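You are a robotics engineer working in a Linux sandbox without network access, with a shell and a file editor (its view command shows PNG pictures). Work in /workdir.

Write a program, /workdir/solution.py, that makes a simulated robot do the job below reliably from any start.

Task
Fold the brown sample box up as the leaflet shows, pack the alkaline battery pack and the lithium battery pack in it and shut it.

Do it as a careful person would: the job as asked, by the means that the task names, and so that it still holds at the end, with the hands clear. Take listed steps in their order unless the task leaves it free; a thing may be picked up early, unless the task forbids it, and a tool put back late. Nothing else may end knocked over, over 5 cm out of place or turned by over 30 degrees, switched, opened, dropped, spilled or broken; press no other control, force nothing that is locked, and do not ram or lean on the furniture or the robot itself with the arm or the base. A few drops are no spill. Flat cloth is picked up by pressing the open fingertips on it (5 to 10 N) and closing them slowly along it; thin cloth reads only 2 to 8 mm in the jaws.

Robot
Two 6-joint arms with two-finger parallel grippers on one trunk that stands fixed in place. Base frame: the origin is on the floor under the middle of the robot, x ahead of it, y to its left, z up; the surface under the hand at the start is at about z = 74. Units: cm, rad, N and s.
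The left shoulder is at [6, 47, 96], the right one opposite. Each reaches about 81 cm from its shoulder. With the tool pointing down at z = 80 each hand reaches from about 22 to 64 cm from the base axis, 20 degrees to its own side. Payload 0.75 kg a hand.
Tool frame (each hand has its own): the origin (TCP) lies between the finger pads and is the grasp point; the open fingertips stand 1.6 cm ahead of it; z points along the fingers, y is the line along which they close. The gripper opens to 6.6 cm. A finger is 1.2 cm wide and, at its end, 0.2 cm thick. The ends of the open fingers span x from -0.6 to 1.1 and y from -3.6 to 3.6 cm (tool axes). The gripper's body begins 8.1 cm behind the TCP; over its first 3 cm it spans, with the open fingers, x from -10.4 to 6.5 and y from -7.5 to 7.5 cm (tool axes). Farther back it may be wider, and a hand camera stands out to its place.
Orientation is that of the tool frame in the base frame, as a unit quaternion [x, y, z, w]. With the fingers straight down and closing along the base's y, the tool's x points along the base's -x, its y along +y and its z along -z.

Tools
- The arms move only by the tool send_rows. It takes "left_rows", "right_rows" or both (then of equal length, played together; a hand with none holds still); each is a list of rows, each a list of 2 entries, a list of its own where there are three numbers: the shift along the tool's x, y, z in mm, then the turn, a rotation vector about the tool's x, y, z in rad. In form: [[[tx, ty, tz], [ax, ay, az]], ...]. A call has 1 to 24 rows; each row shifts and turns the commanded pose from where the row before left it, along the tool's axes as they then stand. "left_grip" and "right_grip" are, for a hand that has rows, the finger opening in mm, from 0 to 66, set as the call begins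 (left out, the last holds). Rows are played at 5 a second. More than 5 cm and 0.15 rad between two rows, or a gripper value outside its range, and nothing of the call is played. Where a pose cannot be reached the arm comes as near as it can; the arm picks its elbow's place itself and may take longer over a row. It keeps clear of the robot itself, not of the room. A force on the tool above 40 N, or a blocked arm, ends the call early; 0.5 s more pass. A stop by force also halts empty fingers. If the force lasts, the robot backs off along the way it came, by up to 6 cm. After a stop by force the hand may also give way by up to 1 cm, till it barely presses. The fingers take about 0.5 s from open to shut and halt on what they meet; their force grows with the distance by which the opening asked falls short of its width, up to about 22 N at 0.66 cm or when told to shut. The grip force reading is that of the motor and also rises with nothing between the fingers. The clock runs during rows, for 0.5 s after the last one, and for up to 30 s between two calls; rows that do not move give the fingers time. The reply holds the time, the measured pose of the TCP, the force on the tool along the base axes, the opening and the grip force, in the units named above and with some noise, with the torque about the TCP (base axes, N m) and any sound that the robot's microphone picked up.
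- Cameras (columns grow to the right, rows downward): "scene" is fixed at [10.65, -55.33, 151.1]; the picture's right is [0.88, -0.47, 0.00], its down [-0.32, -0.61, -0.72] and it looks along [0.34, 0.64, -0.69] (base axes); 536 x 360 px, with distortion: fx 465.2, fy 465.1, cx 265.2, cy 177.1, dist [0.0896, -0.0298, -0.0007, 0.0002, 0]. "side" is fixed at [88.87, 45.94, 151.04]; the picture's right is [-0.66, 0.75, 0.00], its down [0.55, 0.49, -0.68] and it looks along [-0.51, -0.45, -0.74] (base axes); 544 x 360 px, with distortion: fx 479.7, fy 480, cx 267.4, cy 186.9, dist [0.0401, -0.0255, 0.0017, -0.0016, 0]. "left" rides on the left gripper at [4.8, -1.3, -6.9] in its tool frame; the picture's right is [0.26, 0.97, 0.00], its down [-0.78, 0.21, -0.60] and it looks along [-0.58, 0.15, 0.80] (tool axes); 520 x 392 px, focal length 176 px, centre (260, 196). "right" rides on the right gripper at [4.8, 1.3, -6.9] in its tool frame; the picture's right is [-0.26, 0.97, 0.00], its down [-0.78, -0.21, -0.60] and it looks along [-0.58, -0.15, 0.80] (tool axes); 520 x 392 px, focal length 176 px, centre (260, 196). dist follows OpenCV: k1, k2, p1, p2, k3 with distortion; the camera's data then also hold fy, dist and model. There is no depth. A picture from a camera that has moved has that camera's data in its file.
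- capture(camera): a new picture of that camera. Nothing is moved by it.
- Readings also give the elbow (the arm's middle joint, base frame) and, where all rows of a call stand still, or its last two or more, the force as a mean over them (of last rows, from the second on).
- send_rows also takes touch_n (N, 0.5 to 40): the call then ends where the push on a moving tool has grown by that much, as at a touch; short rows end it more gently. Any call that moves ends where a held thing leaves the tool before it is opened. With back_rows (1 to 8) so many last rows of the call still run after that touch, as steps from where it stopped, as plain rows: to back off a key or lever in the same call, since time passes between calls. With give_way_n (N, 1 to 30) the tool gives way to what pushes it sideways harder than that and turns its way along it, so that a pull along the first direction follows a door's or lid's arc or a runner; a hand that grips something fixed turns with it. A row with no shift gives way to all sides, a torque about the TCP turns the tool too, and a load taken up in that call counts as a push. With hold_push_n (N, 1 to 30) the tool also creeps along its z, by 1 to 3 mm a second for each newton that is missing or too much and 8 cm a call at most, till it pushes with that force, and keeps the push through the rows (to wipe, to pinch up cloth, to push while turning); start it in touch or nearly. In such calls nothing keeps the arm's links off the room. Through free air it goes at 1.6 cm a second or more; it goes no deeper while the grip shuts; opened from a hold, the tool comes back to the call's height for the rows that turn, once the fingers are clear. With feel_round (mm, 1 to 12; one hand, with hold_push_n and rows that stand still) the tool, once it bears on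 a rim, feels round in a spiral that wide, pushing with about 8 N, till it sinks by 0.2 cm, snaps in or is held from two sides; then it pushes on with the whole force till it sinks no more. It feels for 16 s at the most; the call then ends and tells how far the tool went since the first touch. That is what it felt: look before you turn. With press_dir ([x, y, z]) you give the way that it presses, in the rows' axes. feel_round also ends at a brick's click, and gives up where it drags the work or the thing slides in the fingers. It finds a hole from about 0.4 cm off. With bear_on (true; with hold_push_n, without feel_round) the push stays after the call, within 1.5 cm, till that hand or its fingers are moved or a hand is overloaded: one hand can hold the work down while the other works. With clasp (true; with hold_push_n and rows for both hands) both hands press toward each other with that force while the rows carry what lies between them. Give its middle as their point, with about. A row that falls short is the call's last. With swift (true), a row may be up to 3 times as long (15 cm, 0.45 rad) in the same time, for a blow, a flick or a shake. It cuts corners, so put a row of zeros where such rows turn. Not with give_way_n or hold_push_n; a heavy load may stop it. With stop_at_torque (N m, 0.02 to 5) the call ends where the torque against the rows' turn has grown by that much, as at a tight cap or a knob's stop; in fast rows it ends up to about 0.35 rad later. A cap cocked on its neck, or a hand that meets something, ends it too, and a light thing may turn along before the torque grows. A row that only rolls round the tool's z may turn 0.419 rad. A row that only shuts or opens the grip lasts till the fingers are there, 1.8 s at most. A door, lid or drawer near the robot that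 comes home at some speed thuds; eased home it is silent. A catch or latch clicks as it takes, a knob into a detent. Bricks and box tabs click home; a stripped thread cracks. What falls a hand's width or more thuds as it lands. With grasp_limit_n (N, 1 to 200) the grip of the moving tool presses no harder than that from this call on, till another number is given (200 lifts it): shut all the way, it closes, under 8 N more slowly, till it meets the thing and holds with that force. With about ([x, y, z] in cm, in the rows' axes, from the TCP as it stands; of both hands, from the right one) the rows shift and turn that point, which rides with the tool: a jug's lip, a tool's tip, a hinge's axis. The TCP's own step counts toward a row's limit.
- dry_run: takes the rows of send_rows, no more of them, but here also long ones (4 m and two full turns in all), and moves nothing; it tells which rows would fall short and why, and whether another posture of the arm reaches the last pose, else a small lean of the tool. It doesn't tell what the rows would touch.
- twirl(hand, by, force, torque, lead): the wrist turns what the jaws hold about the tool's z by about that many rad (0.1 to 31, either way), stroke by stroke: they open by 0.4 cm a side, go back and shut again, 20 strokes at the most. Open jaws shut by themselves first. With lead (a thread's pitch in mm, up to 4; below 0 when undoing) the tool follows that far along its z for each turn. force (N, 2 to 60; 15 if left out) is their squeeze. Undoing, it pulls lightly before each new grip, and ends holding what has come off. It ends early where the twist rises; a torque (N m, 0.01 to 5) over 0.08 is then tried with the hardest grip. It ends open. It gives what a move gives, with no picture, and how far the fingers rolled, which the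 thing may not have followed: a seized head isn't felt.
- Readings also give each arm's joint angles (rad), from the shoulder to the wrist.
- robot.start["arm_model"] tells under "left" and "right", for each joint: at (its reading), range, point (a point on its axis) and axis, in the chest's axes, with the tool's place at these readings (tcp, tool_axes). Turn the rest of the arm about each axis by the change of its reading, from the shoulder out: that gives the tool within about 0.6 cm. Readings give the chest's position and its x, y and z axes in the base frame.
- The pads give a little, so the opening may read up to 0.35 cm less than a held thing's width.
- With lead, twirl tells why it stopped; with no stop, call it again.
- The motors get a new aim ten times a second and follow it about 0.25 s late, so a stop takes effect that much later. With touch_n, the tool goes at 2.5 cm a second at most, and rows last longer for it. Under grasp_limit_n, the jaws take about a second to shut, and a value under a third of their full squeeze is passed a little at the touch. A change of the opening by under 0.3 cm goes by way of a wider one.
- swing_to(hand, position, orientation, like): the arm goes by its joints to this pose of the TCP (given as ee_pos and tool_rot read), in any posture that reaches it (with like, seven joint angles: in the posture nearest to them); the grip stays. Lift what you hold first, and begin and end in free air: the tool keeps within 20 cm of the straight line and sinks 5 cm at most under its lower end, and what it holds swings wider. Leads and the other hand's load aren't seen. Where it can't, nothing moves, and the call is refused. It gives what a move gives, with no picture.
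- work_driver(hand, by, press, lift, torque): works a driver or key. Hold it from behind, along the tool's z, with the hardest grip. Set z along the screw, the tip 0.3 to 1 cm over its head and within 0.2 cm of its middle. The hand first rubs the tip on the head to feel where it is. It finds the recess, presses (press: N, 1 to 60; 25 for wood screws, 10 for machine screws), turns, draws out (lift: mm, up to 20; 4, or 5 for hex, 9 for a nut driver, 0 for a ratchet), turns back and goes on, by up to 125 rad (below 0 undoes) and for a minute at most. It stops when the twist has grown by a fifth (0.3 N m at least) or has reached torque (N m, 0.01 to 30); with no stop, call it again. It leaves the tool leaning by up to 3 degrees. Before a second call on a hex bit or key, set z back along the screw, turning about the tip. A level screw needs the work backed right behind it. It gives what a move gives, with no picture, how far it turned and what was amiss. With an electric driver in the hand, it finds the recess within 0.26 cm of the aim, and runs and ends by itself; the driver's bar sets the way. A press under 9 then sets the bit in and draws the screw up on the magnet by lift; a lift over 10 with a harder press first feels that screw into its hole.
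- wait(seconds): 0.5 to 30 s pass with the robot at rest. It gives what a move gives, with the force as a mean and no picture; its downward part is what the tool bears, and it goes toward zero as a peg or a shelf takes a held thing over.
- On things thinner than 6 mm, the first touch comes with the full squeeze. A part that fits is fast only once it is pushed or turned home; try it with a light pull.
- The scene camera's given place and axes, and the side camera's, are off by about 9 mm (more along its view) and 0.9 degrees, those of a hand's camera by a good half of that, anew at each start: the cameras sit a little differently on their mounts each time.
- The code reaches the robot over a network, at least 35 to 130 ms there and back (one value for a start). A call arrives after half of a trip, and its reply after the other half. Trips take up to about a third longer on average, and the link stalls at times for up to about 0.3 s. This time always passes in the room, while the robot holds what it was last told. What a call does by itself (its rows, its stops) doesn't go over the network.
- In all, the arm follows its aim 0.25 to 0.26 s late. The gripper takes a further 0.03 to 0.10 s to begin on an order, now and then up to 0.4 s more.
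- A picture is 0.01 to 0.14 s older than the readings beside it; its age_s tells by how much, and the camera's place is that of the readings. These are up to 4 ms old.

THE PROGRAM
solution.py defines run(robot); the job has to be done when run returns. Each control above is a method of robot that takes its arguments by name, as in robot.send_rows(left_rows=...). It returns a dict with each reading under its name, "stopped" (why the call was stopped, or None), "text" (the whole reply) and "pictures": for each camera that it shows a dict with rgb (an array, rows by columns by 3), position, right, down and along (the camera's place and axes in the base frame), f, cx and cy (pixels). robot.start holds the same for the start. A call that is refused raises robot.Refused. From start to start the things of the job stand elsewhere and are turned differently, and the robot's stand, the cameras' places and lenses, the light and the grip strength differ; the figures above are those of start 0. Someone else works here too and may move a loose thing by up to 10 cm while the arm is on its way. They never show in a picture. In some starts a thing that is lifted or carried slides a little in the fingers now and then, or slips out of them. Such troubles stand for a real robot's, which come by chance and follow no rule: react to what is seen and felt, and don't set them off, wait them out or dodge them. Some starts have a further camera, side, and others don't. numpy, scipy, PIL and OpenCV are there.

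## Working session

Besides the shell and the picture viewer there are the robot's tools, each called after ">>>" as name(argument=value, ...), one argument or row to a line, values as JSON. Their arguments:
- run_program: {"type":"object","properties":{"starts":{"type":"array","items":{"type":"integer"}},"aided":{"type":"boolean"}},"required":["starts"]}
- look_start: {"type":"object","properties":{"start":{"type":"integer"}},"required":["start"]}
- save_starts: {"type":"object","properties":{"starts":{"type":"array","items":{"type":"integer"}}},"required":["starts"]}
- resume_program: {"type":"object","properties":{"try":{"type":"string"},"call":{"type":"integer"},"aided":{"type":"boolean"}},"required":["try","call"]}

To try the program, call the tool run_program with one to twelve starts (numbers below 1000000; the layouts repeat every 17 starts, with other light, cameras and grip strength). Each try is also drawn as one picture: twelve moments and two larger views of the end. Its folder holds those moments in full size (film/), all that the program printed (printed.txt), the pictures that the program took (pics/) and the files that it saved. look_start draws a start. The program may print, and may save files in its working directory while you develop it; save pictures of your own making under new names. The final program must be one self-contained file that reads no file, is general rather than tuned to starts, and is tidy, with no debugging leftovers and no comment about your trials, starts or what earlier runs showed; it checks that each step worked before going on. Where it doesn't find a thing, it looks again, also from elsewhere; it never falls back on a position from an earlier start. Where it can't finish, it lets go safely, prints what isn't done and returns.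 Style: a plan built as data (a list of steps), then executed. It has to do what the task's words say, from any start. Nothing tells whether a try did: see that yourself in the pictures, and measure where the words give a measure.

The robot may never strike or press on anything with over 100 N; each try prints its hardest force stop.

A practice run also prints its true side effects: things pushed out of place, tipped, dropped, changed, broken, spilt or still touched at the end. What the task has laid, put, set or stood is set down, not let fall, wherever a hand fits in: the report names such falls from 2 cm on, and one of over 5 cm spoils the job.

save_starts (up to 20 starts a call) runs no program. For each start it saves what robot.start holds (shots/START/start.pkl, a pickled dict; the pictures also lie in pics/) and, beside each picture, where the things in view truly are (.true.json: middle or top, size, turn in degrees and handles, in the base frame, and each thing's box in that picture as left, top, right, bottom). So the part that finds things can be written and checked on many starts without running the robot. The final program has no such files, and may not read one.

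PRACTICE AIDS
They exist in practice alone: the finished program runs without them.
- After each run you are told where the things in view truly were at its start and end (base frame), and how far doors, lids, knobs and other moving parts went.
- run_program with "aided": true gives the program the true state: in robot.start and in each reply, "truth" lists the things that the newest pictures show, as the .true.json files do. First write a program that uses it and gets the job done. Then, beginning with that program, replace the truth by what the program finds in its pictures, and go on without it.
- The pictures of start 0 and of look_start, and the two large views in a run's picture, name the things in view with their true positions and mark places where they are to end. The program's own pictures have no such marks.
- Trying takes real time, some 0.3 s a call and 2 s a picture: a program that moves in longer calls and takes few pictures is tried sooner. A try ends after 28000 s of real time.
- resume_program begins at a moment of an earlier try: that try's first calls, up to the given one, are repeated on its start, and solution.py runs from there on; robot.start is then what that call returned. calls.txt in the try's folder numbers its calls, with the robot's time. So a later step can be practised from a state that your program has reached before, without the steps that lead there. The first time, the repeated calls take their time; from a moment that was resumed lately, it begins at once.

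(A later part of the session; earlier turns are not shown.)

```bash
cd /workdir/dev; cat c_world.py d_fit.py
```

```text
# ---------------------------------------------------------------- what the robot knows

def hand_camera_mount(hand):
    s = 1 if hand == "right" else -1
    right, along = unit([-0.2567 * s, 0.9665, 0]), unit([-0.5772, -0.1534 * s, 0.8021])
    down = unit(np.cross(along, right))
    return pose([4.75, 1.3 * s, -6.93], np.column_stack([np.cross(down, along), down, along]))


class View:
    """One picture, with its lens and the arm's readings when it was taken."""

    def __init__(self, camera, picture, joints, widths):
        self.camera, self.lens, self.joints, self.widths = camera, picture, joints, widths
        self.rgb = picture["rgb"].astype(np.float32)
        self.size = np.array(self.rgb.shape[1::-1])
        self.grey = gaussian_filter(self.rgb.mean(2), 0.7)
        self.warmth = gaussian_filter(self.rgb[..., 0] - self.rgb[..., 2], 0.7)

    def pixels(self, points):
        """Pixels of points that are given in the camera's frame."""
        lens = self.lens
        depth = np.maximum(points[..., 2], 0.3)
        x, y = points[..., 0] / depth, points[..., 1] / depth
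        if "dist" in lens:
            k1, k2, p1, p2, k3 = lens["dist"]
            r = np.minimum(x * x + y * y, 1.5)
            g = 1 + r * (k1 + r * (k2 + r * k3))
            x, y = x * g + 2 * p1 * x * y + p2 * (r + 2 * x * x), y * g + p1 * (r + 2 * y * y) + 2 * p2 * x * y
        return np.stack([lens["cx"] + lens["f"] * x, lens["cy"] + lens.get("fy", lens["f"]) * y], -1)

    def inside(self, pixels, margin=3):
        return ((pixels > margin) & (pixels < self.size - 1 - margin)).all(-1)


def sample(image, pixels):
    return map_coordinates(image, [pixels[..., 1], pixels[..., 0]], order=1, mode="nearest")


class World:
    """A Kalman filter over the arms' and cameras' errors, the box's pose and its hinges."""

    def __init__(self, start):
        self.chains = {hand: Chain(start, hand) for hand in HANDS}
        self.fixed = {name: pose(p["position"], Rotation.from_matrix(
            np.column_stack([p["right"], p["down"], p["along"]])).as_matrix())
            for name, p in start["pictures"].items() if name not in HANDS}
        spreads = {"box": [5, 5, 0.15, 0.001, 0.001, 0.3], "hinges": [0.2] * len(HINGES),
                   "jitter": [0.05] * 3 + [0.002] * 3}
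        for hand in HANDS:
            spreads[hand, "offsets"] = [0.025, 0.02, 0.02, 0.05, 0.04, 0.05]
            spreads[hand, "sag"] = [1e-4, 0.015, 0.015, 0.02, 0.02, 1e-4]
            spreads[hand] = [0.4, 0.4, 0.6] + [0.007] * 3
        for name in self.fixed:
            spreads[name] = [0.7, 0.7, 1.2] + [0.012] * 3
        ends = np.cumsum([len(s) for s in spreads.values()])
        self.index = {key: np.arange(end - len(s), end) for (key, s), end in zip(spreads.items(), ends)}
        self.spreads = spreads
        self.x = np.zeros(ends[-1])
        self.cov = np.diag(np.concatenate(list(spreads.values())) ** 2)

    def reset(self, index, values, spreads):
        self.x[index] = values
        self.cov[index, :] = self.cov[:, index] = 0
        self.cov[index, index] = np.square(spreads)

    def place_box(self, x, y, yaw, shift=3.0, twist=0.15):
        self.reset(self.index["box"][[0, 1, 5]], [x, y, yaw], [shift, shift, twist])

    def box_may_have_moved(self, shift, twist):
        index = self.index["box"][[0, 1, 5]]
        self.cov[index, index] += np.square([shift, shift, twist])

    def expect(self, name, angle, spread):
        self.reset(self.index["hinges"][[HINGES.index(name)]], [angle], [spread])

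    def part(self, key, x=None):
        return (self.x if x is None else x)[self.index[key]]

    def angles(self, x=None):
        return dict(zip(HINGES, self.part("hinges", x)))

    def box(self, x=None):
        b = self.part("box", x)
        return pose(b[:3] + TABLE_Z * EZ, turn([b[3], b[4], 0]) @ turn(b[5] * EZ))

    def joint_errors(self, hand, q, x=None):
        return self.part((hand, "offsets"), x) + self.part((hand, "sag"), x) * self.chains[hand].weight_levers(q)

    def tool(self, hand, q, x=None):
        """Where the tool truly is at these readings."""
        return self.chains[hand].forward(q + self.joint_errors(hand, q, x))

    def readings_for(self, hand, target, q):
        """The readings, near q, at which the tool truly is at target, and the miss."""
        errors = self.joint_errors(hand, q)
        true, miss = self.chains[hand].solve(target, q + errors)
        return true - self.joint_errors(hand, true - errors), miss

    def mount(self, hand, x=None):
        return hand_camera_mount(hand) @ nudge(self.part(hand, x))

    def camera(self, view, x=None):
        name = view.camera
        if name in HANDS:
            t = self.tool(name, view.joints[name], x) @ self.mount(name, x)
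        else:
            t = self.fixed[name] @ nudge(self.part(name, x))
        return t @ nudge(self.part("jitter", x))

    def step(self, x, jac, residuals, weights):
        """One Gauss-Newton step from x, with the filter's state as the prior."""
        info = jac.T @ (jac * weights[:, None])
        cov = np.linalg.solve(np.eye(len(x)) + self.cov @ info, self.cov)
        return self.x + cov @ (info @ (x - self.x) - jac.T @ (weights * residuals)), (cov + cov.T) / 2


def finger_edges(width):
    """Points on the fingers' outline as the hand camera sees it, their tangents, and a point within."""
    points, tangents, within = [], [], []
    for s in (1, -1):
        near = np.array([TIP_X + TIP_HALF, s * (width / 2 - 0.04), TIP_Z])
        far = near - 2 * TIP_HALF * EX
        up_near, up_far = np.array([0.189, s * 0.477, -1]), np.array([-0.332, s * 0.084, -1])
        for a, b in ((0.8 * near + 0.2 * far, 0.2 * near + 0.8 * far), (near + 0.3 * up_near, near + 2.2 * up_near),
                     (far + 0.3 * up_far, far + 2.8 * up_far)):
            points += list(np.linspace(a, b, 10))
            tangents += [b - a] * 10
            within += [(near + far + up_near + up_far) / 2] * 10
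    return np.array(points), np.array(tangents), np.array(within)


def edge_normals(view, to_camera, points, tangents, outward):
    """Pixels of edge points, and the edges' normals in the picture."""
    pixels = view.pixels(apply(to_camera, points))
    along = view.pixels(apply(to_camera, points + 0.02 * tangents)) - pixels
    normals = along[:, ::-1] * [1, -1] / (np.linalg.norm(along, axis=1)[:, None] + 1e-9)
    out = view.pixels(apply(to_camera, points + 0.02 * outward)) - pixels
    return pixels, normals * np.where((out * normals).sum(1) < 0, -1, 1)[:, None]


def calibrate_mount(world, view):
    """Find how a hand camera sits on its gripper from the open fingers in its picture."""
    hand = view.camera
    points, tangents, within = finger_edges(view.widths[hand])
    light = gaussian_filter(view.rgb.max(2), 0.6)
    shade = np.log(light + 25)
    to_camera = inverse(hand_camera_mount(hand))
    _, normals = edge_normals(view, to_camera, points, tangents, points - within)
    sideways = np.arange(-1.6, 1.6, 0.08)
    shifts = np.stack(np.meshgrid(sideways, sideways, np.arange(-2, 2.1, 0.25)), -1).reshape(-1, 3)
    pixels = view.pixels(apply(to_camera, points) - shifts[:, None])
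    contrast = sample(shade, pixels + 2.5 * normals) - sample(shade, pixels - 2.5 * normals)
    x = world.x.copy()
    x[world.index[hand][:3]] = shifts[np.minimum(contrast, 0.5).mean(1).argmax()]
    for reach in (6, 4, 3, 2, 2):
        pixels, normals = edge_normals(view, inverse(world.mount(hand, x)), points, tangents, points - within)
        offsets = np.arange(-reach, reach + 0.01, 0.1)
        line = pixels[:, None] + normals[:, None] * offsets[:, None]
        rise = sample(light, line + normals[:, None]) - sample(light, line - normals[:, None])
        miss = -offsets[rise.argmax(1)]
        jac = np.zeros((len(points), len(x)))
        for i in world.index[hand]:
            moved = view.pixels(apply(inverse(world.mount(hand, x + 1e-4 * (np.arange(len(x)) == i))), points))
            jac[:, i] = ((moved - pixels) * normals).sum(1) / 1e-4
        found = rise.max(1) > 10
        x, cov = world.step(x, jac, miss, found / (1 + (3 * miss / reach) ** 2) / 0.7 ** 2)
    if np.mean(found & (np.abs(miss) < 0.8)) < 0.7:
        return False
    world.x, world.cov = x, cov
    return True


# ---------------------------------------------------------------- seeing the box

GRID = 20


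def flat_labels():
    """A map of the flat blank: which panel lies at each place, or -1."""
    labels = np.full((50 * GRID, 28 * GRID), -1, np.int32)
    for i, outline in [(i, PANELS[n][3]) for i, n in enumerate(NAMES)] + [(-1, slot) for slot in SLOTS]:
        corners = np.round(((np.array(outline) + [14, 18]) * GRID - 0.5) * 16).astype(np.int32)
        cv2.fillPoly(labels, [corners], i, shift=4)
    return labels


LABELS = flat_labels()


def label_at(points):
    cells = np.clip(np.nan_to_num((points[..., :2] + [14, 18]) * GRID), 0, [28 * GRID - 1, 50 * GRID - 1]).astype(int)
    return LABELS[cells[..., 1], cells[..., 0]]


def blank_edges():
    """Points along all panels' edges: place, tangent, outward way, panel, and the panel joined there or -1."""
    rows = []
    for i, name in enumerate(NAMES):
        for outline in [PANELS[name][3]] + (SLOTS if name == "floor" else []):
            corners = np.c_[np.array(outline, float), np.zeros(len(outline))]
            for a, b in zip(corners, np.roll(corners, -1, 0)):
                count = int(np.linalg.norm(b - a) / 0.4)
                for share in (np.arange(count) + 0.5) / max(count, 1) if count > 1 else ():
                    point, tangent = a + share * (b - a), unit(b - a)
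                    out = np.cross(tangent, EZ)
                    out = -out if label_at(point + 0.1 * out) == i else out
                    rows.append((point, tangent, out, i, label_at(point + 0.1 * out)))
    return [np.array(column) for column in zip(*rows)]


EDGE_POINTS, EDGE_TANGENTS, EDGE_OUT, EDGE_PANEL, EDGE_JOINED = blank_edges()
CARRIED_BY = np.array([[hinge in lineage(name) for hinge in HINGES] for name in NAMES])


def first_hit(poses, eye, points):
    """For rays from the eye through points: the first panel hit (or -1), and how far along (1 at the point)."""
    panel, share = np.full(len(points), -1), np.full(len(points), np.inf)
    for i, name in enumerate(NAMES):
        back = inverse(poses[name])
        origin, rays = apply(back, eye), (points - eye) @ back[:3, :3].T
        face = CARD if origin[2] > CARD / 2 else 0
        t = (face - origin[2]) / np.where(np.abs(rays[:, 2]) < 1e-9, 1e-9, rays[:, 2])
        hit = (t > 0) & (t < share) & (label_at(origin + t[:, None] * rays) == i)
        panel[hit], share[hit] = i, t[hit]
    return panel, share


def gripper_hulls(width):
    """Convex pieces that cover a gripper, in its tool frame: two fingers, the body and its bracket."""
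    def slab(xs, ys, z):
        return [(x, y, z) for x in xs for y in ys]
    fingers = [slab((-0.15, 0.9), (s * width / 2, s * (width / 2 + 0.2)), TIP_Z)
               + slab((-2.3, 2.1), (s * width / 2, s * (width / 2 + 2.8)), -4.0)
               + slab((-2.3, 2.1), (s * width / 2, s * (width / 2 + 2.8)), -8.1) for s in (1, -1)]
    body = slab((-4, 4), (-7.5, 7.5), -8.1) + slab((-4, 4), (-7.5, 7.5), -11) + slab((-4, 4), (-3, 3), -22)
    bracket = slab((-10.4, -4), (-2.5, 2.5), -7.5) + slab((-10.4, -4), (-2.5, 2.5), -13)
    return [np.array(piece) for piece in fingers + [body, bracket]]


def robot_mask(world, view, margin=4):
    """The part of a picture that the grippers and forearms may cover."""
    mask = np.zeros(view.grey.shape, np.uint8)
    to_camera = inverse(world.camera(view))
    cube = np.array([(x, y, z) for x in (-1, 1) for y in (-1, 1) for z in (-1, 1)])
    for hand in HANDS:
        hulls = gripper_hulls(view.widths[hand])
        if hand == view.camera:
            pieces = [apply(inverse(world.mount(hand)), hull) for hull in hulls[:2]]
        else:
            tool = to_camera @ world.tool(hand, view.joints[hand])
            joints = apply(to_camera, world.chains[hand].links(view.joints[hand])[1])
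            pieces = [apply(tool, hull) for hull in hulls]
            pieces += [np.vstack([joints[a] + 3.5 * cube, joints[b] + 3.5 * cube]) for a, b in ((1, 2), (2, 4))]
        for piece in pieces:
            dense = np.concatenate([(piece[:, None] * t + piece * (1 - t)).reshape(-1, 3) for t in (0, 0.15, 0.3, 0.5)])
            dense = dense[dense[:, 2] > 1]
            if len(dense):
                outline = cv2.convexHull(np.clip(view.pixels(dense), -3000, 3000).round().astype(np.int32))
                cv2.fillConvexPoly(mask, outline, 1)
    return cv2.dilate(mask, np.ones((2 * margin + 1,) * 2))


class Edges:
    """The box's edges that a view should show in a given state."""

    def __init__(self, world, view, x, mask, only=None):
        self.view, self.mask = view, mask
        self.to_camera = inverse(world.camera(view, x)) @ world.box(x)
        self.poses = poses = panel_poses(world.angles(x))
        eye = inverse(self.to_camera)[:3, 3]
        stack = np.array([poses[name] for name in NAMES])
        height = ((eye - stack[:, :3, 3]) * stack[:, :3, 2]).sum(1) - CARD / 2
        keep = EDGE_JOINED < EDGE_PANEL
        if only is not None:
            keep &= CARRIED_BY[EDGE_PANEL, HINGES.index(only)] & (EDGE_JOINED != NAMES.index(PANELS[only][0]))
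        panel, joined = EDGE_PANEL[keep], EDGE_JOINED[keep]
        rots = stack[panel, :3, :3]
        flat = EDGE_POINTS[keep] + CARD * (height[panel] > 0)[:, None] * EZ
        points, tangents, out = (np.einsum("nij,nj->ni", rots, v) for v in (flat, EDGE_TANGENTS[keep], EDGE_OUT[keep]))
        points += stack[panel, :3, 3]
        pixels, normals = edge_normals(view, self.to_camera, points, tangents, out)
        distance = np.linalg.norm(points - eye, axis=1)
        depth = apply(self.to_camera, points)[:, 2]
        across = np.cross(tangents, (points - eye) / distance[:, None])
        across *= np.sign((across * out).sum(1))[:, None] / (np.linalg.norm(across, axis=1)[:, None] + 1e-9)
        beyond, beyond_at = first_hit(poses, eye, points + 0.2 * across)
        front_at = first_hit(poses, eye, points - 0.05 * across)[1]
        seen = (depth > 3) & view.inside(pixels) & (sample(mask, pixels) == 0)
        seen &= (np.minimum(front_at, beyond_at) > 1 - 0.6 / distance)
        bend = (rots[:, :, 2] * stack[joined, :3, 2]).sum(1)
        crease = (joined >= 0) & (bend > cosd(12)) & (height[panel] > 0)
        kind = np.where(crease, CREASE, np.where(beyond < 0, OUTLINE, SEAM))
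        self.points, self.pixels, self.normals, self.panel, self.kind, self.depth = (
            a[seen] for a in (points, pixels, normals, panel, kind, depth))

    def strength(self, offsets):
        """How well the picture shows each edge at these offsets along its normal; 1 is barely."""
        view, normals = self.view, self.normals[:, None]
        line = self.pixels[:, None] + normals * offsets[:, None]
        step = np.abs(sample(view.grey, line - normals) - sample(view.grey, line + normals))
        brown = sample(view.warmth, line - 2.5 * normals) > 0.33 * (sample(view.grey, line - 2.5 * normals) + 10)
        outline = (sample(view.warmth, line - normals) - sample(view.warmth, line + normals)) * brown
        wide = np.clip(0.3 * view.lens["f"] / self.depth, 1.5, 6)[:, None, None] * normals
        valley = np.minimum(sample(view.grey, line - wide), sample(view.grey, line + wide)) - sample(view.grey, line)
        kind = self.kind[:, None]
        strength = np.where(kind == OUTLINE, outline / 9, np.where(kind == CREASE, valley / 3, step / 5))
        return strength * view.inside(line) * (sample(self.mask, line) == 0)

    def jacobian(self, world, x):
        """How each edge moves along its normal with the state."""
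        view, jac = self.view, np.zeros((len(self.points), len(x)))
        in_camera = apply(self.to_camera, self.points)
        pull = np.stack([((view.pixels(in_camera + 1e-3 * e) - self.pixels) * self.normals).sum(1) / 1e-3
                         for e in np.eye(3)], 1) @ self.to_camera[:3, :3]
        wrench = np.c_[pull, np.cross(self.points, pull)]
        keys = ["box", "jitter", view.camera] + [(view.camera, k) for k in ("offsets", "sag") if view.camera in HANDS]
        back = inverse(self.to_camera)
        for i in np.concatenate([world.index[key] for key in keys]):
            y = x + 1e-5 * (np.arange(len(x)) == i)
            moved = back @ inverse(world.camera(view, y)) @ world.box(y)
            jac[:, i] = wrench @ np.r_[moved[:3, 3], moved[2, 1], moved[0, 2], moved[1, 0]] / 1e-5
        for k, name in enumerate(HINGES):
            t = self.poses[name]
            axis = t[:3, :3] @ PANELS[name][2]
            twist = np.r_[np.cross(apply(t, hinge_point(name)), axis), axis] * np.pi / 180
            jac[:, world.index["hinges"][k]] = wrench @ twist * CARRIED_BY[self.panel, k]
        return jac


OUTLINE, CREASE, SEAM = range(3)


def fit_box(world, view, x=None):
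    """Fit the model to a picture. Gives the state, its covariance and the share of the edges that were found."""
    world.reset(world.index["jitter"], 0, world.spreads["jitter"])
    mask = robot_mask(world, view)
    x = world.x.copy() if x is None else x
    cov, share = world.cov, 0.0
    for limit in (30, 24, 16, 10, 6, 4, 3, 2.5):
        edges = Edges(world, view, x, mask)
        if len(edges.points) < 25:
            return x, cov, 0.0
        jac = edges.jacobian(world, x)
        doubt = np.sqrt(np.einsum("ni,ij,nj->n", jac, world.cov, jac))
        reach = np.clip(2.5 * doubt, 2.5, limit)
        offsets = np.arange(-limit, limit + 0.01, 0.25)
        strength = np.minimum(edges.strength(offsets), np.inf if limit < 8 else 4)
        strength = strength * (np.abs(offsets) <= reach[:, None]) * (1 - 0.4 * (offsets / reach[:, None]) ** 2 * (limit > 4))
        miss = -offsets[strength.argmax(1)]
        found = (strength.max(1) > 1) & (np.abs(miss) < reach - 0.2) & ((edges.kind == OUTLINE) | (reach < 8))
        spread = np.hypot(1.2, 0.15 * view.lens["f"] / edges.depth) * np.where(edges.kind == OUTLINE, 1, 1.5)
        residuals = miss
        for _ in range(3):
            weights = found / spread ** 2 / (1 + (residuals / np.maximum(reach / 4, 0.8)) ** 2)
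            new, cov = world.step(x, jac, miss, weights)
            residuals = miss + jac @ (new - x)
        x = new
        sure = edges.kind == OUTLINE
        share = (found & (np.abs(residuals) < 1.5))[sure].sum() / max(sure.sum(), 20)
    return x, cov, share
```

```bash
cd /workdir/dev; cat e_move.py g_hands.py
```

```text
# ---------------------------------------------------------------- moving

STIFFNESS = np.array([150, 265, 230, 40, 50, 30]) * 100.0    # N cm / rad
FRICTION = np.radians([0.2, 0.35, 0.58, 0.3, 0.33, 0.3])
LOADED_FRICTION = np.radians([0, 1.0, 0, 0, 0, 0])
DROOP = np.radians([0, 1.4, 0.9, 0, 0, 0])


class Aim:
    """A pose that a tool is to truly reach, at so many cm a row, pressing with a force (N, base axes)."""

    def __init__(self, tool, pace=3.0, press=(0, 0, 0), by_joints=False):
        self.tool, self.pace, self.press, self.by_joints = tool, pace, np.array(press, float), by_joints


class Arm:
    """Turns aims into rows, leading each joint by the angle that its friction holds it back."""

    def __init__(self, world, hand, q):
        self.world, self.hand, self.chain = world, hand, world.chains[hand]
        self.lag = np.zeros((2, 6))
        self.restart(q, self.chain.forward(q))

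    def restart(self, q, command):
        self.q, self.command, self.way, self.press = q, command, np.zeros(6), np.zeros(3)

    def lead(self, q, way, press):
        levers = self.chain.weight_levers(q)
        tool, points, axes = self.chain.links(q)
        torque = np.cross(axes, apply(tool, [TIP_X, 0, TIP_Z]) - points) @ press
        learnt = (self.lag[0] * (1 - way) + self.lag[1] * (1 + way)) / 2
        return way * (FRICTION + LOADED_FRICTION * np.abs(levers)) - DROOP * levers + learnt + torque / STIFFNESS

    def posture(self, tool):
        """The readings for a tool pose, with the elbow up and the wrist bent down, and the miss."""
        heading = np.arctan2(*(tool[:2, 3] - self.chain.points[0, :2])[::-1])
        roll = (heading - np.arctan2(*-tool[1::-1, 0]) + np.pi) % (2 * np.pi) - np.pi
        sign = self.chain.axes[0, 2]
        guess = np.array([sign * heading, 0.3, 1.2, 0, 1.4, sign * np.clip(roll, -2.6, 2.6)])
        return self.world.readings_for(self.hand, tool, guess)

    def stations(self, aims, q):
        """The joint readings and force for each row along the aims."""
        here, press, out = self.world.tool(self.hand, q), self.press, []
        for aim in aims:
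            d = gap(here, aim.tool)
            if aim.by_joints:
                goal, miss = self.posture(aim.tool)
                if miss > 0.3:
                    raise Failed(f"the {self.hand} hand cannot reach {np.round(aim.tool[:3, 3], 1)}")
                count = int(max(np.linalg.norm(d[:3]) / aim.pace, np.abs(goal - q).max() / 0.125)) + 1
                out += [(p, aim.press) for p in np.linspace(q, goal, count + 1)[1:]]
                here, press, q = aim.tool, aim.press, goal
                continue
            count = int(np.ceil(max(np.linalg.norm(d[:3]) / aim.pace, np.linalg.norm(d[3:]) / min(0.11, 0.1 * aim.pace),
                                    np.linalg.norm(aim.press - press) / 4, 0.5)))
            for share in np.arange(1, count + 1) / count:
                q, miss = self.world.readings_for(self.hand, blend(here, aim.tool, share), q)
                if miss > 0.3:
                    raise Failed(f"the {self.hand} hand cannot reach {np.round(aim.tool[:3, 3], 1)}")
                out.append((q, press + share * (aim.press - press)))
            here, press = aim.tool, aim.press
        return out

    def commands(self, stations, q):
        """The commanded poses that bring the arm from readings q through the stations."""
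        out, way = [], self.way
        for target, press in stations:
            way = np.clip(way + (target - q) / 0.001, -1, 1)
            q = target
            out.append((self.chain.forward(q + self.lead(q, way, press)), q, way, press))
        return out

    def learn(self, before, q):
        """Take in how far the joints that just ran freely have fallen short."""
        ran = (np.abs(self.way) == 1) & ((q - before) * self.way > 0.004)
        short = np.clip(self.q - q, -0.01, 0.01) * ran
        self.lag += 0.5 * short * np.array([self.way < 0, self.way > 0])


def row_between(a, b):
    step = inverse(a) @ b
    return [(10 * step[:3, 3]).tolist(), rotvec_of(step[:3, :3]).tolist()]


class Rig:
    """The robot, driven by true poses."""

    def __init__(self, robot):
        self.robot = robot
        self.world = World(robot.start)
        self.read(robot.start)
        self.arms = {hand: Arm(self.world, hand, self.joints[hand]) for hand in HANDS}

    def read(self, reply):
        self.reply = reply
        self.joints = {hand: np.array(reply[hand + "_joint angles"])[JOINTS] for hand in HANDS}
        self.widths = {hand: reply[hand + "_gripper_width"] for hand in HANDS}

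    def tool(self, hand):
        return self.world.tool(hand, self.joints[hand])

    def measured(self, hand):
        return pose(self.reply[hand + "_ee_pos"], Rotation.from_quat(self.reply[hand + "_tool_rot"]).as_matrix())

    def wait(self, seconds):
        self.read(self.robot.wait(seconds=seconds))

    def view(self, camera):
        return View(camera, self.robot.capture(camera=camera)["pictures"][camera], self.joints, self.widths)

    def swing(self, hand, target):
        """Go through free air by the joints; afterwards the commanded pose is known."""
        arm = self.arms[hand]
        q, _ = arm.posture(target)
        command = arm.chain.forward(q)
        self.read(self.robot.swing_to(hand=hand, position=command[:3, 3].tolist(),
                                      orientation=Rotation.from_matrix(command[:3, :3]).as_quat().tolist(),
                                      like=np.insert(q, 2, 0).tolist()))
        arm.restart(q, command)

    def move(self, aims, grips=None, free=False, **options):
        """Play {hand: [Aim, ...]} together; grips gives {hand: opening in cm}."""
        grips = grips or {}
        plans = {}
        for hand, path in aims.items():
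            arm, q = self.arms[hand], self.joints[hand]
            plans[hand] = arm.commands(arm.stations(path, q), q)
        last = {hand: self.arms[hand].command for hand in plans}
        rows = []
        for i in range(max(len(plan) for plan in plans.values())):
            states = {hand: plan[min(i, len(plan) - 1)] for hand, plan in plans.items()}
            steps = [gap(last[hand], states[hand][0]) for hand in plans]
            count = int(max(max(np.linalg.norm(d[:3]) / 4.8, np.linalg.norm(d[3:]) / 0.145) for d in steps)) + 1
            for share in np.arange(1, count + 1) / count:
                rows.append({hand: (blend(last[hand], s[0], share), *s[1:]) for hand, s in states.items()})
            last = {hand: state[0] for hand, state in states.items()}
        for first in range(0, len(rows), 24):
            call, before = dict(options), self.joints
            for hand in plans:
                arm = self.arms[hand]
                call[hand + "_rows"] = []
                for row in rows[first:first + 24]:
                    call[hand + "_rows"].append(row_between(arm.command, row[hand][0]))
                    arm.command, arm.q, arm.way, arm.press = row[hand]
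                if hand in grips:
                    call[hand + "_grip"] = 10 * grips[hand]
            self.read(self.robot.send_rows(**call))
            trouble = self.reply["stopped"] or ("out of reach" in self.reply["text"] and "out of reach")
            if trouble:
                for hand in plans:
                    self.arms[hand].restart(self.joints[hand], self.measured(hand))
                raise Failed(f"a move was stopped: {trouble}")
            for hand in plans if free else ():
                self.arms[hand].learn(before[hand], self.joints[hand])


# ---------------------------------------------------------------- working at the box

PAD_X, PAD_HALF = 0.15, 0.75
HOLD, CREASE_TORQUE = 18.0, 27.0
NONE = np.zeros(3)


def tilt(lean):
    return turn(np.radians(np.cross(EZ, lean)))


class Stance:
    """How a hand stands: the side that its camera is on, the degrees by which it leans back from the camera
    and over to a side, its opening, and the side of the finger whose tip is meant."""

    def __init__(self, camera, back=0.0, over=NONE, width=0.0, finger=NONE):
        x = unit(camera)
        self.rot = tilt(over) @ tilt(-back * x) @ np.column_stack([x, np.cross(x, EZ), -EZ])
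        self.width = width
        self.tip = np.array([PAD_X, np.sign(self.rot[:, 1] @ finger) * width / 2, TIP_Z])

    def tool_at(self, point):
        return pose(point + PAD_HALF * abs(self.rot[2, 0]) * EZ - self.rot @ self.tip, self.rot)

    def point_of(self, tool):
        return apply(tool, self.tip) - PAD_HALF * abs(tool[2, 0]) * EZ


class Lever:
    """A flat stretch of card that turns about one hinge, cut across at a place along that hinge.

    With a length below zero it is the stretch on the floor's side of the hinge."""

    def __init__(self, hinge, length, station=0.0):
        axis = PANELS[hinge][2]
        self.hinge, self.length, self.out = hinge, abs(length), np.sign(length) * np.cross(EZ, axis)
        self.pivot = hinge_point(hinge) + station * np.abs(axis)

    def ray(self, angle):
        return cosd(angle) * self.out + sind(angle) * EZ

    def edge(self, angle):
        return self.pivot + self.length * self.ray(angle)


class Hands:
    """The two hands' moves in the box frame. The bow hand works at the front wall, the stern hand at the lid."""

    def __init__(self, rig):
        self.rig, self.world = rig, rig.world
        self.bow, self.stern = HANDS if np.cos(self.world.part("box")[5]) < 0 else HANDS[::-1]
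        self.near = EX if self.bow == "left" else -EX
        self.inward = {self.bow: EY, self.stern: -EY}
        self.holding = {}

    def aim(self, stance, point, pace=3.0, press=NONE, by_joints=False):
        box = self.world.box()
        return Aim(box @ stance.tool_at(np.array(point, float)), pace, box[:3, :3] @ press, by_joints)

    def touch(self, hand, point, pace=3.0, press=NONE, by_joints=False):
        """An aim for the shut fingertips at a point in the base frame, leaning as far as the reach needs."""
        inward = (self.world.chains[hand].points[0] - point) * [1, 1, 0]
        lean = np.clip(2.8 * (np.linalg.norm(inward) - 53), 0, 42)
        return Aim(Stance(inward, -lean).tool_at(point), pace, press, by_joints)

    def where(self, hand, stance):
        return stance.point_of(inverse(self.world.box()) @ self.rig.tool(hand))

    def follow(self, hand, *aims, width=None, free=False):
        self.rig.move({hand: aims}, None if width is None else {hand: width}, free=free)

    def rise(self, hand, height):
        """Aims that take the push off a hand where it is and lift its fingertips to a height."""
        tool = self.rig.tool(hand)
        now = apply(tool, [PAD_X, 0, TIP_Z])[2] - TABLE_Z
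        self.holding.pop(hand, None)
        if now > height - 0.5:
            return []
        clear = pose(max(4.5 - now, 0) * EZ) @ tool
        return [Aim(tool, 1.0), Aim(clear, 2.0), Aim(clear @ pose((height - max(now, 4.5)) / tool[2, 2] * EZ))]

    def come(self, hand, stance, point, height=9.0):
        """Bring a hand over the walls to a point in free air."""
        point = np.array(point, float)
        above = point + stance.rot[:, 2] * max(height - point[2], 0) / stance.rot[2, 2]
        self.follow(hand, *self.rise(hand, height), self.aim(stance, above, 4.0, by_joints=True), free=False)
        self.follow(hand, self.aim(stance, point), width=stance.width, free=True)

    def stand_aside(self, hand, y, height=10.0):
        stance = Stance(self.inward[hand], 25, width=self.rig.widths[hand])
        if abs(y) - np.sign(y) * self.where(hand, stance)[1] > 1.0 or hand in self.holding:
            self.come(hand, stance, (0, y, height), height)

    def hold(self, hand, x, y, width=6.0, back=25.0, surface=CARD):
        """Pin the card to the table with the open fingertips."""
        if hand in self.holding and tuple(self.holding[hand][1][:2]) == (x, y):
            return
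        stance, point = Stance(self.inward[hand], back, width=width), np.array([x, y, surface])
        self.come(hand, stance, (x, y, 5))
        self.look(hand)
        self.follow(hand, self.aim(stance, point + 0.8 * EZ, 2.0), self.aim(stance, point, 0.5),
                    self.aim(stance, point, 0.5, -HOLD * EZ))
        self.holding[hand] = stance, point

    def clamp(self, hand, foot):
        """Take a side between the fingers, which sets it upright, and press the box down there."""
        stance, out = Stance(self.inward[hand], 25, width=4.0), np.sign(foot[0]) * EX
        self.come(hand, stance, foot + 0.7 * out + 5.5 * EZ)
        self.look(hand)
        self.follow(hand, self.aim(stance, foot + 0.5 * out + 0.9 * EZ, 1.5))
        self.follow(hand, *[self.aim(stance, foot + 0.7 * EZ, 0.3)] * 4, width=0)
        self.follow(hand, self.aim(stance, foot + CARD * EZ, 0.5, -HOLD * EZ))
        self.holding[hand] = stance, foot + CARD * EZ

    def slide(self, hand, distance):
        """Draw the box along the table with the hand that holds it, till it is that far ahead of the robot."""
        shift = distance - self.world.box()[0, 3]
        if abs(shift) > 1.0:
            tool = pose(shift * EX) @ self.rig.tool(hand)
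            self.follow(hand, Aim(self.rig.tool(hand), 1.0, -10 * EZ), Aim(tool, 1.0, 4 * np.sign(shift) * EX - 10 * EZ),
                        Aim(tool, 1.0, -HOLD * EZ))
            self.world.x[self.world.index["box"][0]] += shift
            self.world.box_may_have_moved(0.7, 0.04)

    def braced(self, hand, *aims):
        """Follow aims while the other hand holds against half of their last push."""
        holder = self.bow if hand == self.stern else self.stern
        brace = self.aim(*self.holding[holder])
        brace.press = -0.5 * aims[-1].press * [1, 1, 0] - HOLD * EZ
        self.rig.move({hand: aims, holder: [brace]})

    def stroke(self, hand, stance, lever, start, top, pushes, dwell):
        """Set a finger's pad against a panel's edge, carry the edge up its arc, hold it there and let it back.

        pushes tells, as (angle, N), how hard the pad bears on the edge; at first only friction lifts it."""
        def push(angle):
            return np.interp(angle, *zip(*pushes))

        self.come(hand, stance, lever.edge(start) + lever.out + 4.5 * EZ)
        self.look(hand)
        reach = np.interp(start, (0, 90), (0.8, 1.3))
        depth = min(lever.edge(start)[2], 1.2)
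        touch = lever.edge(start) - depth * EZ
        low = -4 * EZ if depth < 0.6 else NONE
        self.follow(hand, self.aim(stance, touch + reach * lever.out + EZ, 2.0),
                    self.aim(stance, touch + reach * lever.out, 0.5, low))
        self.braced(hand, self.aim(stance, touch, 0.4, low - push(start) * lever.out))

        def station(angle, bearing):
            across = np.interp(angle - start, (0, 15), (0, CREASE_TORQUE * np.interp(angle, (40, 90), (1, 0.6))))
            press = across / lever.length * lever.ray(angle + 90) - push(angle) * lever.ray(angle)
            tip = lever.edge(angle) - min(depth, lever.length / 4) * lever.ray(max(angle, 80))
            pace = lever.length * np.interp(angle - start, (2, 8, 60), (0.03, 0.08, 0.16))
            return self.aim(stance, tip, pace if bearing else 2 * pace, press * bearing)

        count = int((top - start) / 8) + 2
        self.braced(hand, *[station(a, 1) for a in np.linspace(start + 2, top, count)])
        self.rig.wait(dwell)
        rest = 0.35 * (top - 10)
        self.braced(hand, *[station(a, 0) for a in np.linspace(top - 5, rest, count // 3 + 2)],
                    self.aim(stance, lever.edge(rest) + 1.5 * lever.out), self.aim(stance, lever.edge(rest) + 1.5 * lever.out + 4 * EZ))
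```

```bash
cd /workdir/dev; cat h_steps.py xlib.py x8.py rec.py
```

```text
# ---------------------------------------------------------------- the steps

class Job(Hands):

    def measure_room(self):
        """The blank as it lies shows where the table is free: how far ahead its near and far side are worked."""
        ahead = apply(self.world.box(), EDGE_POINTS)[:, 0]
        self.room = {1: np.clip(ahead.min() + 13, 38, 41.5), -1: min(38, ahead.max() - 16.5)}

    def angle(self, hinge):
        return self.world.angles()[hinge]

    def centre_blank(self):
        for _ in range(3):
            spots = {hand: min((np.array([x, y, CARD]) for x in (0, -5, 5)),
                               key=lambda spot: max(abs(apply(self.world.box(), spot)[0] - 38), 6))
                     for hand, y in ((self.bow, -10), (self.stern, 19))}
            goal = self.bench()
            miss = gap(self.world.box(), goal)
            if np.linalg.norm(miss[:2]) < 1.8 and abs(miss[5]) < 0.06:
                return
            for hand, spot in spots.items():
                self.follow(hand, *self.rise(hand, 9), self.touch(hand, apply(self.world.box(), spot + 7 * EZ), 4.0, by_joints=True),
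                            width=0)
                self.look(hand)
            start = self.world.box()
            down = -10 * EZ
            self.rig.move({hand: [self.touch(hand, apply(start, spot + EZ), 2.0), self.touch(hand, apply(start, spot), 0.5),
                                  self.touch(hand, apply(start, spot), 0.5, down)] for hand, spot in spots.items()})
            count = int(np.linalg.norm(miss[:2]) + 25 * abs(miss[5])) // 2 + 2
            stages = [blend(start, goal, share) for share in np.arange(1, count + 1) / count]
            self.rig.move({hand: [self.touch(hand, apply(stage, spot), 5.0, down + 4 * unit(apply(goal, spot) - apply(start, spot)))
                                  for stage in stages] for hand, spot in spots.items()})
            self.rig.move({hand: self.rise(hand, 9) for hand in HANDS})
            self.world.place_box(*goal[:2, 3], rotvec_of(goal[:3, :3])[2], 1.0, 0.05)
            self.look(self.bow)
            self.look(self.stern)
        raise Failed("the blank does not come to the place where both hands reach it")

    def bench(self):
        return pose((self.room[-1], 2 * self.near[0], TABLE_Z), turn(np.pi * EZ * (self.bow == "left")))

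    def loosen_side(self, s):
        """Pin a side and tilt the rest of the blank up from it: with that leverage friction is enough."""
        side = ("side", s * int(self.near[0]))
        lever = Lever(side, -20.05)
        for push in (10, 13, 8, 13, None):
            if self.angle(side) >= 12:
                return
            if push is None:
                raise Failed(f"the {side} does not come off the table")
            self.stand_aside(self.bow, -14)
            self.hold(self.stern, 9.1 * side[1], 0, width=0)
            self.stroke(self.bow, Stance(-EY, -28, 7 * lever.out, 5.0, lever.out), lever, 0, 48, [(0, push)], 3)
            self.follow(self.stern, *self.rise(self.stern, 9))
            self.look(self.stern, side, 20)

    def fold(self, hand, stance, lever, top, enough, pushes):
        """Overfold a panel so that its crease takes a set, and let it spring back."""
        for extra in (0, 5, 10, 10, None):
            start = self.angle(lever.hinge)
            if start >= enough:
                return
            if extra is None:
                raise Failed(f"the {lever.hinge} does not stay up")
            self.stroke(hand, stance, lever, start, top + extra, pushes, 5)
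            self.look(hand, lever.hinge, 0.62 * (top + extra - 10))

    def raise_side(self, s):
        self.stand_aside(self.bow, -14)
        self.hold(self.stern, 0, 2.5, width=4.5)
        self.slide(self.stern, self.room[s])
        lever = Lever(("side", s * int(self.near[0])), 3.75, -3.2)
        self.fold(self.bow, Stance(-EY, -25, 10 * lever.out, 4.5, lever.out), lever, 144, 75, [(30, 9), (60, 0)])

    def turn_ear(self, s, e):
        """Push an ear round, low down so that its side does not tip in."""
        room, s = self.room[s], s * int(self.near[0])
        ear = ("ear", s, e)
        hand, holder = (self.bow, self.stern) if e < 0 else (self.stern, self.bow)
        self.stand_aside(hand, 14 * e)
        self.hold(holder, 0, -2.5 * e, width=4.5)
        self.slide(holder, room)
        stance = Stance(e * EY, -25, 7 * s * EX, 4.5, s * EX)

        def ray(angle):
            return cosd(angle) * e * EY - sind(angle) * s * EX

        def tip(angle, height=0.75):
            return np.array([s * (SIDE_X + 0.1), e * EAR_Y, height]) + 3.3 * ray(angle - 4 - 10 * abs(sind(angle)))

        for top in (140, 145, 150, 150, None):
            start = self.angle(ear)
            if start >= 75:
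                return
            if top is None:
                raise Failed(f"the {ear} does not stay in")
            self.come(hand, stance, tip(start - 30, 6))
            self.look(hand)
            self.follow(hand, self.aim(stance, tip(start - 30), 1.5),
                        *[self.aim(stance, tip(a), 0.7, 2 * ray(a + 90)) for a in np.arange(top, start, -15)[::-1]])
            self.rig.wait(5)
            self.follow(hand, *[self.aim(stance, tip(a)) for a in (top - 20, 100, 70)], self.aim(stance, tip(60, 7), 2.0))
            self.look(hand, ear, 85)

    def raise_front(self):
        self.stand_aside(self.bow, -14)
        self.hold(self.stern, 0, 4.0, width=4.0, back=30)
        lever = Lever("front", 7.77)
        if self.angle("front") < 10:
            self.stroke(self.bow, Stance(self.near, 0, 10 * lever.out, 4.5, lever.out), lever, 0, 50, [(8, 12), (25, 4)], 3)
            self.look(self.bow, "front", 20)
        self.fold(self.bow, Stance(self.near, 0, 20 * lever.out, 4.5, lever.out), lever, 92, 38, [(30, 4), (60, 0)])

    def lock_front(self):
        """One finger rolls the inner wall over while the other backs the front wall; then they squeeze its tabs home."""
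        hand, width = self.bow, 3.4
        rolling = Stance(self.near, 0, -25 * EY, width, EY)
        lever = Lever("front", 7.77, 2 * self.near[0])

        def ray(angle):
            return sind(angle) * EY + cosd(angle) * EZ

        def behind(angle):
            return lever.edge(angle) - 0.4 * EY - 1.3 * EZ

        def upon(angle):
            return lever.pivot + WALL * EZ + 0.7 * ray(0.55 * angle) + 2.3 * ray(angle) - 0.2 * ray(angle + 90)

        def backing(lean, height, press):
            return self.aim(Stance(self.near, 0, -lean * EY, width, -EY), (lever.pivot[0], -END_Y - 0.15, height), 0.5, press)

        self.stand_aside(hand, -14)
        self.clamp(self.stern, self.near * SIDE_X + 2.5 * EY)
        start = self.angle("front")
        self.come(hand, rolling, behind(start - 10) - EY, 11)
        self.look(hand)
        self.braced(hand, *[self.aim(rolling, behind(a), 1.0, 2 * EY) for a in np.linspace(start, 90, 4)],
                    *[self.aim(rolling, upon(a), 0.6, 5 * ray(a + 90)) for a in range(15, 91, 15)])
        self.look(hand)
        self.braced(hand, backing(25, 2.6, 3 * EY - 6 * EZ), backing(22, 1.4, 3 * EY - 6 * EZ), backing(0, 0.8, 3 * EY - 5 * EZ),
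                    backing(0, 0.8, NONE))
        self.look(hand)
        self.follow(hand, *[self.aim(Stance(self.near), (lever.pivot[0], -END_Y + 0.35, 0.8), 0.5)] * 6, width=0)
        say(self.rig.reply["text"][-300:], self.rig.widths, self.r.state())
        self.follow(hand, *[self.aim(Stance(self.near), (lever.pivot[0], -END_Y + 0.35, 0.8), 0.5)] * 4, width=3)
        self.follow(hand, *self.rise(hand, 9))
        self.look(hand)
VERBOSE = False
def mkstance(d):
    a = Stance(EX); a.__dict__.update(d); return a
class Dev(Job):
    """aided job: hinge angles from the truth"""
    def __init__(s, robot):
        s.r = robot
        if RESUME:
            st = pickle.loads(base64.b64decode(RESUME)); robot.start = dict(st['start'], **{k: v for k, v in robot.start.items() if k != 'pictures'})
            rig = Rig(robot); rig.world.x, rig.world.cov = st['x'], st['cov']; robot.base = st['call']; robot.truth = dict(st['truth'], **robot.truth)
            for h in HANDS: rig.arms[h].__dict__.update(st[h])
            Job.__init__(s, rig); s.holding = st.get('holding', {}); s.done = st.get('done', 0); s.room = st['room']; s.holding = {h: (mkstance(a), p) for h, (a, p) in s.holding.items()}
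            return
        rig = Rig(robot); w = s.world = rig.world; s.done = 0
        w.place_box(*true_box(robot.truth), 0.1, 0.006)
        Job.__init__(s, rig)
        vs = {c: View(c, p, rig.joints, rig.widths) for c, p in robot.start['pictures'].items()}
        for h in HANDS: say('mount', calibrate_mount(w, vs[h]))
        for c in vs: s.fit(vs[c])
        for h in HANDS: rig.swing(h, rig.tool(h))
        s.measure_room(); say(s.room)
    def mark(s, name):
        st = dict(s.r.start); st['pictures'] = {c: {k: v for k, v in p.items() if k != 'rgb'} for c, p in st['pictures'].items()}
        d = {'start': st, 'x': s.world.x.copy(), 'cov': s.world.cov.copy(), 'call': s.r.base + len(s.r.log) - 1, 'truth': dict(s.r.truth), 'holding': {h: (dict(a.__dict__), p) for h, (a, p) in s.holding.items()}, 'room': s.room, 'done': s.done}
        for h in HANDS: d[h] = {k: np.copy(v) for k, v in s.rig.arms[h].__dict__.items() if isinstance(v, np.ndarray)}
        s.r.notes['mark', name] = d; say('MARK', name, s.r.state())
    def sync(s):
        for n, t in s.r.fresh.items():
            if n in TRUE_NAME and 'now' in t: s.world.expect(TRUE_NAME[n], t['now'], .5)
    def fit(s, v):
        w = s.world; prior = (w.x.copy(), w.cov.copy()); s.sync()
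        if '' in s.r.fresh:
            t = true_box(s.r.fresh); b = w.part('box')
            if np.hypot(t[0] - b[0], t[1] - b[1]) > 1.5 or abs(np.sin(t[2] - b[5])) > .08: say('  REPLACED', b); w.place_box(*t, .5, .02)
        w.box_may_have_moved(.4, .02)
        x, cov, sh = fit_box(w, v)
        if sh > .5: w.x, w.cov = x, cov
        s.r.notes[len(s.r.log) - 1] = (w.x.copy(), w.cov.copy(), prior)
        if sh < .8 or VERBOSE: say('   look', v.camera, '%.2f %.1f %.1f %.2f %.1f' % (sh, *w.part('box')[:3], np.degrees(w.part('box')[5])), s.r.state())
    def look(s, hand, hinge=None, guess=None):
        s.fit(s.rig.view(hand))
    def snap(s, *cams):
        for c in cams:
            if c in s.r.start['pictures']: s.rig.view(c); s.r.notes[len(s.r.log) - 1] = (s.world.x.copy(), s.world.cov.copy())
    def follow(s, hand, *aims, **kw):
        Job.follow(s, hand, *aims, **kw)
        if not kw.get('free') and not aims[-1].by_joints and (VERBOSE or any(a.press.any() for a in aims)): s.tell(hand, aims)
    def braced(s, hand, *aims):
        Job.braced(s, hand, *aims); s.tell(hand, aims)
    def tell(s, hand, aims):
        B = s.world.box(); tip = lambda t: apply(inverse(B) @ t, [PAD_X, 0, TIP_Z]); a = aims[-1]
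        say(' ', hand[0], '%.1f %.1f %.1f e %.1f %.1f %.1f F %.0f %.0f %.0f' % (*tip(a.tool), *(tip(s.rig.tool(hand)) - tip(a.tool)), *(B[:3, :3].T @ s.rig.reply[hand + '_ft_force'])), s.r.state())
    def steps(s, plan):
        for i, (f, a) in enumerate(plan):
            if i < s.done: continue
            say('STEP', i, f.__name__, a); f(s, *a); s.done = i + 1; s.mark(str(i + 1))
def run(robot):
    robot = Rec(robot)
    try: run2(Dev(robot))
    except Exception: say(traceback.format_exc()); print(traceback.format_exc()[-120:])
    finally: robot.save()
def seen_tool(s, hand):
    """tool pose in the box frame from the hand camera alone"""
    w = s.world; v = s.rig.view(hand); keep = w.x.copy(), w.cov.copy(), w.spreads['jitter']
    s.sync(); w.spreads['jitter'] = [.4] * 3 + [.03] * 3; w.box_may_have_moved(.3, .02)
    x, cov, sh = fit_box(w, v); T = inverse(w.box(x)) @ w.camera(v, x) @ inverse(w.mount(hand, x))
    s.r.notes[len(s.r.log) - 1] = (x, cov)
    w.x, w.cov, w.spreads['jitter'] = keep
    return T, sh
def tips(T, w):
    """lowest inner corner of both fingers, sorted by x"""
    P = [min((apply(T, [PAD_X + k * PAD_HALF, s * w / 2, TIP_Z]) for k in (1, -1)), key=lambda p: p[2]) for s in (1, -1)]
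    return np.array(sorted(P, key=lambda p: p[0]))
PLAN = [(Job.centre_blank, ()), (Job.loosen_side, (1,)), (Job.loosen_side, (-1,)), (Job.raise_side, (-1,)), (Job.raise_side, (1,))] + [(Job.turn_ear, a) for a in ((1, -1), (-1, -1), (-1, 1), (1, 1))] + [(Job.raise_front, ()), (Job.raise_front, ()), (Job.lock_front, ())]
def run2(s):
    s.steps(PLAN); s.snap('scene', 'side')
import pickle, traceback, builtins, base64
RESUME = None
np.set_printoptions(precision=2, suppress=True, linewidth=200)
LOGF = open('log.txt', 'w')
def say(*a):
    builtins.print(*a, file=LOGF, flush=True)
class Rec:
    """development wrapper: logs every call"""
    def __init__(s, robot):
        s._r = robot; s.start = robot.start; s.Refused = robot.Refused; s.log = [('start', {}, s._slim(robot.start))]; s.notes = {}; s.truth = {}; s.clock = 0; s.base = 0; s._t(robot.start)
    def _t(s, r):
        s.clock = r.get('clock', s.clock)
        s.fresh = {t['name'].replace('brown sample box', '').strip(): t for t in r.get('truth', [])}
        s.truth.update(s.fresh)
    def _slim(s, r):
        o = {k: v for k, v in r.items() if k not in ('pictures',)}
        o['pictures'] = {c: dict(p) for c, p in r.get('pictures', {}).items()}
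        for p in o['pictures'].values():
            p['rgb'] = cv2.imencode('.png', p['rgb'])[1]
        return o
    def __getattr__(s, n):
        def f(**kw):
            r = getattr(s._r, n)(**kw); s.log.append((n, kw, s._slim(r))); s._t(r); return r
        return f
    def save(s):
        pickle.dump({'log': s.log, 'notes': s.notes}, open('log.pkl', 'wb'))
    def state(s):
        T = s.fresh
        a = ' '.join('%s=%.0f' % (''.join(w[0] for w in n.split()) + n[-1] * (n[-4:] == 'flap'), t['now']) for n, t in sorted(T.items()) if 'now' in t and abs(t['now']) > 1.5)
        x = T.get('')
        return '#%d t%.0f %s | %s' % (s.base + len(s.log) - 1, s.clock, x and '%.1f %.1f %.0f%s' % (*x['centre'][:2], x['yaw'], ' tilt%s' % x['tilt'] if x['tilt'] else ''), a)
TRUE_NAME = {'front wall': 'front', 'wall top': 'top', 'inner wall': 'inner', 'back wall': 'back', 'lid': 'lid', 'lid flap': 'flap'}
for _n, _s in (('right', 1), ('left', -1)):
    TRUE_NAME.update({_n + ' side': ('side', _s), _n + ' lid wing': ('wing', _s), _n + ' front ear': ('ear', _s, -1), _n + ' back ear': ('ear', _s, 1)})
def true_box(T):
    t = T['']; yaw = np.radians(t['yaw']); c = np.array(t['centre'][:2])
    return c[0], c[1], yaw
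```

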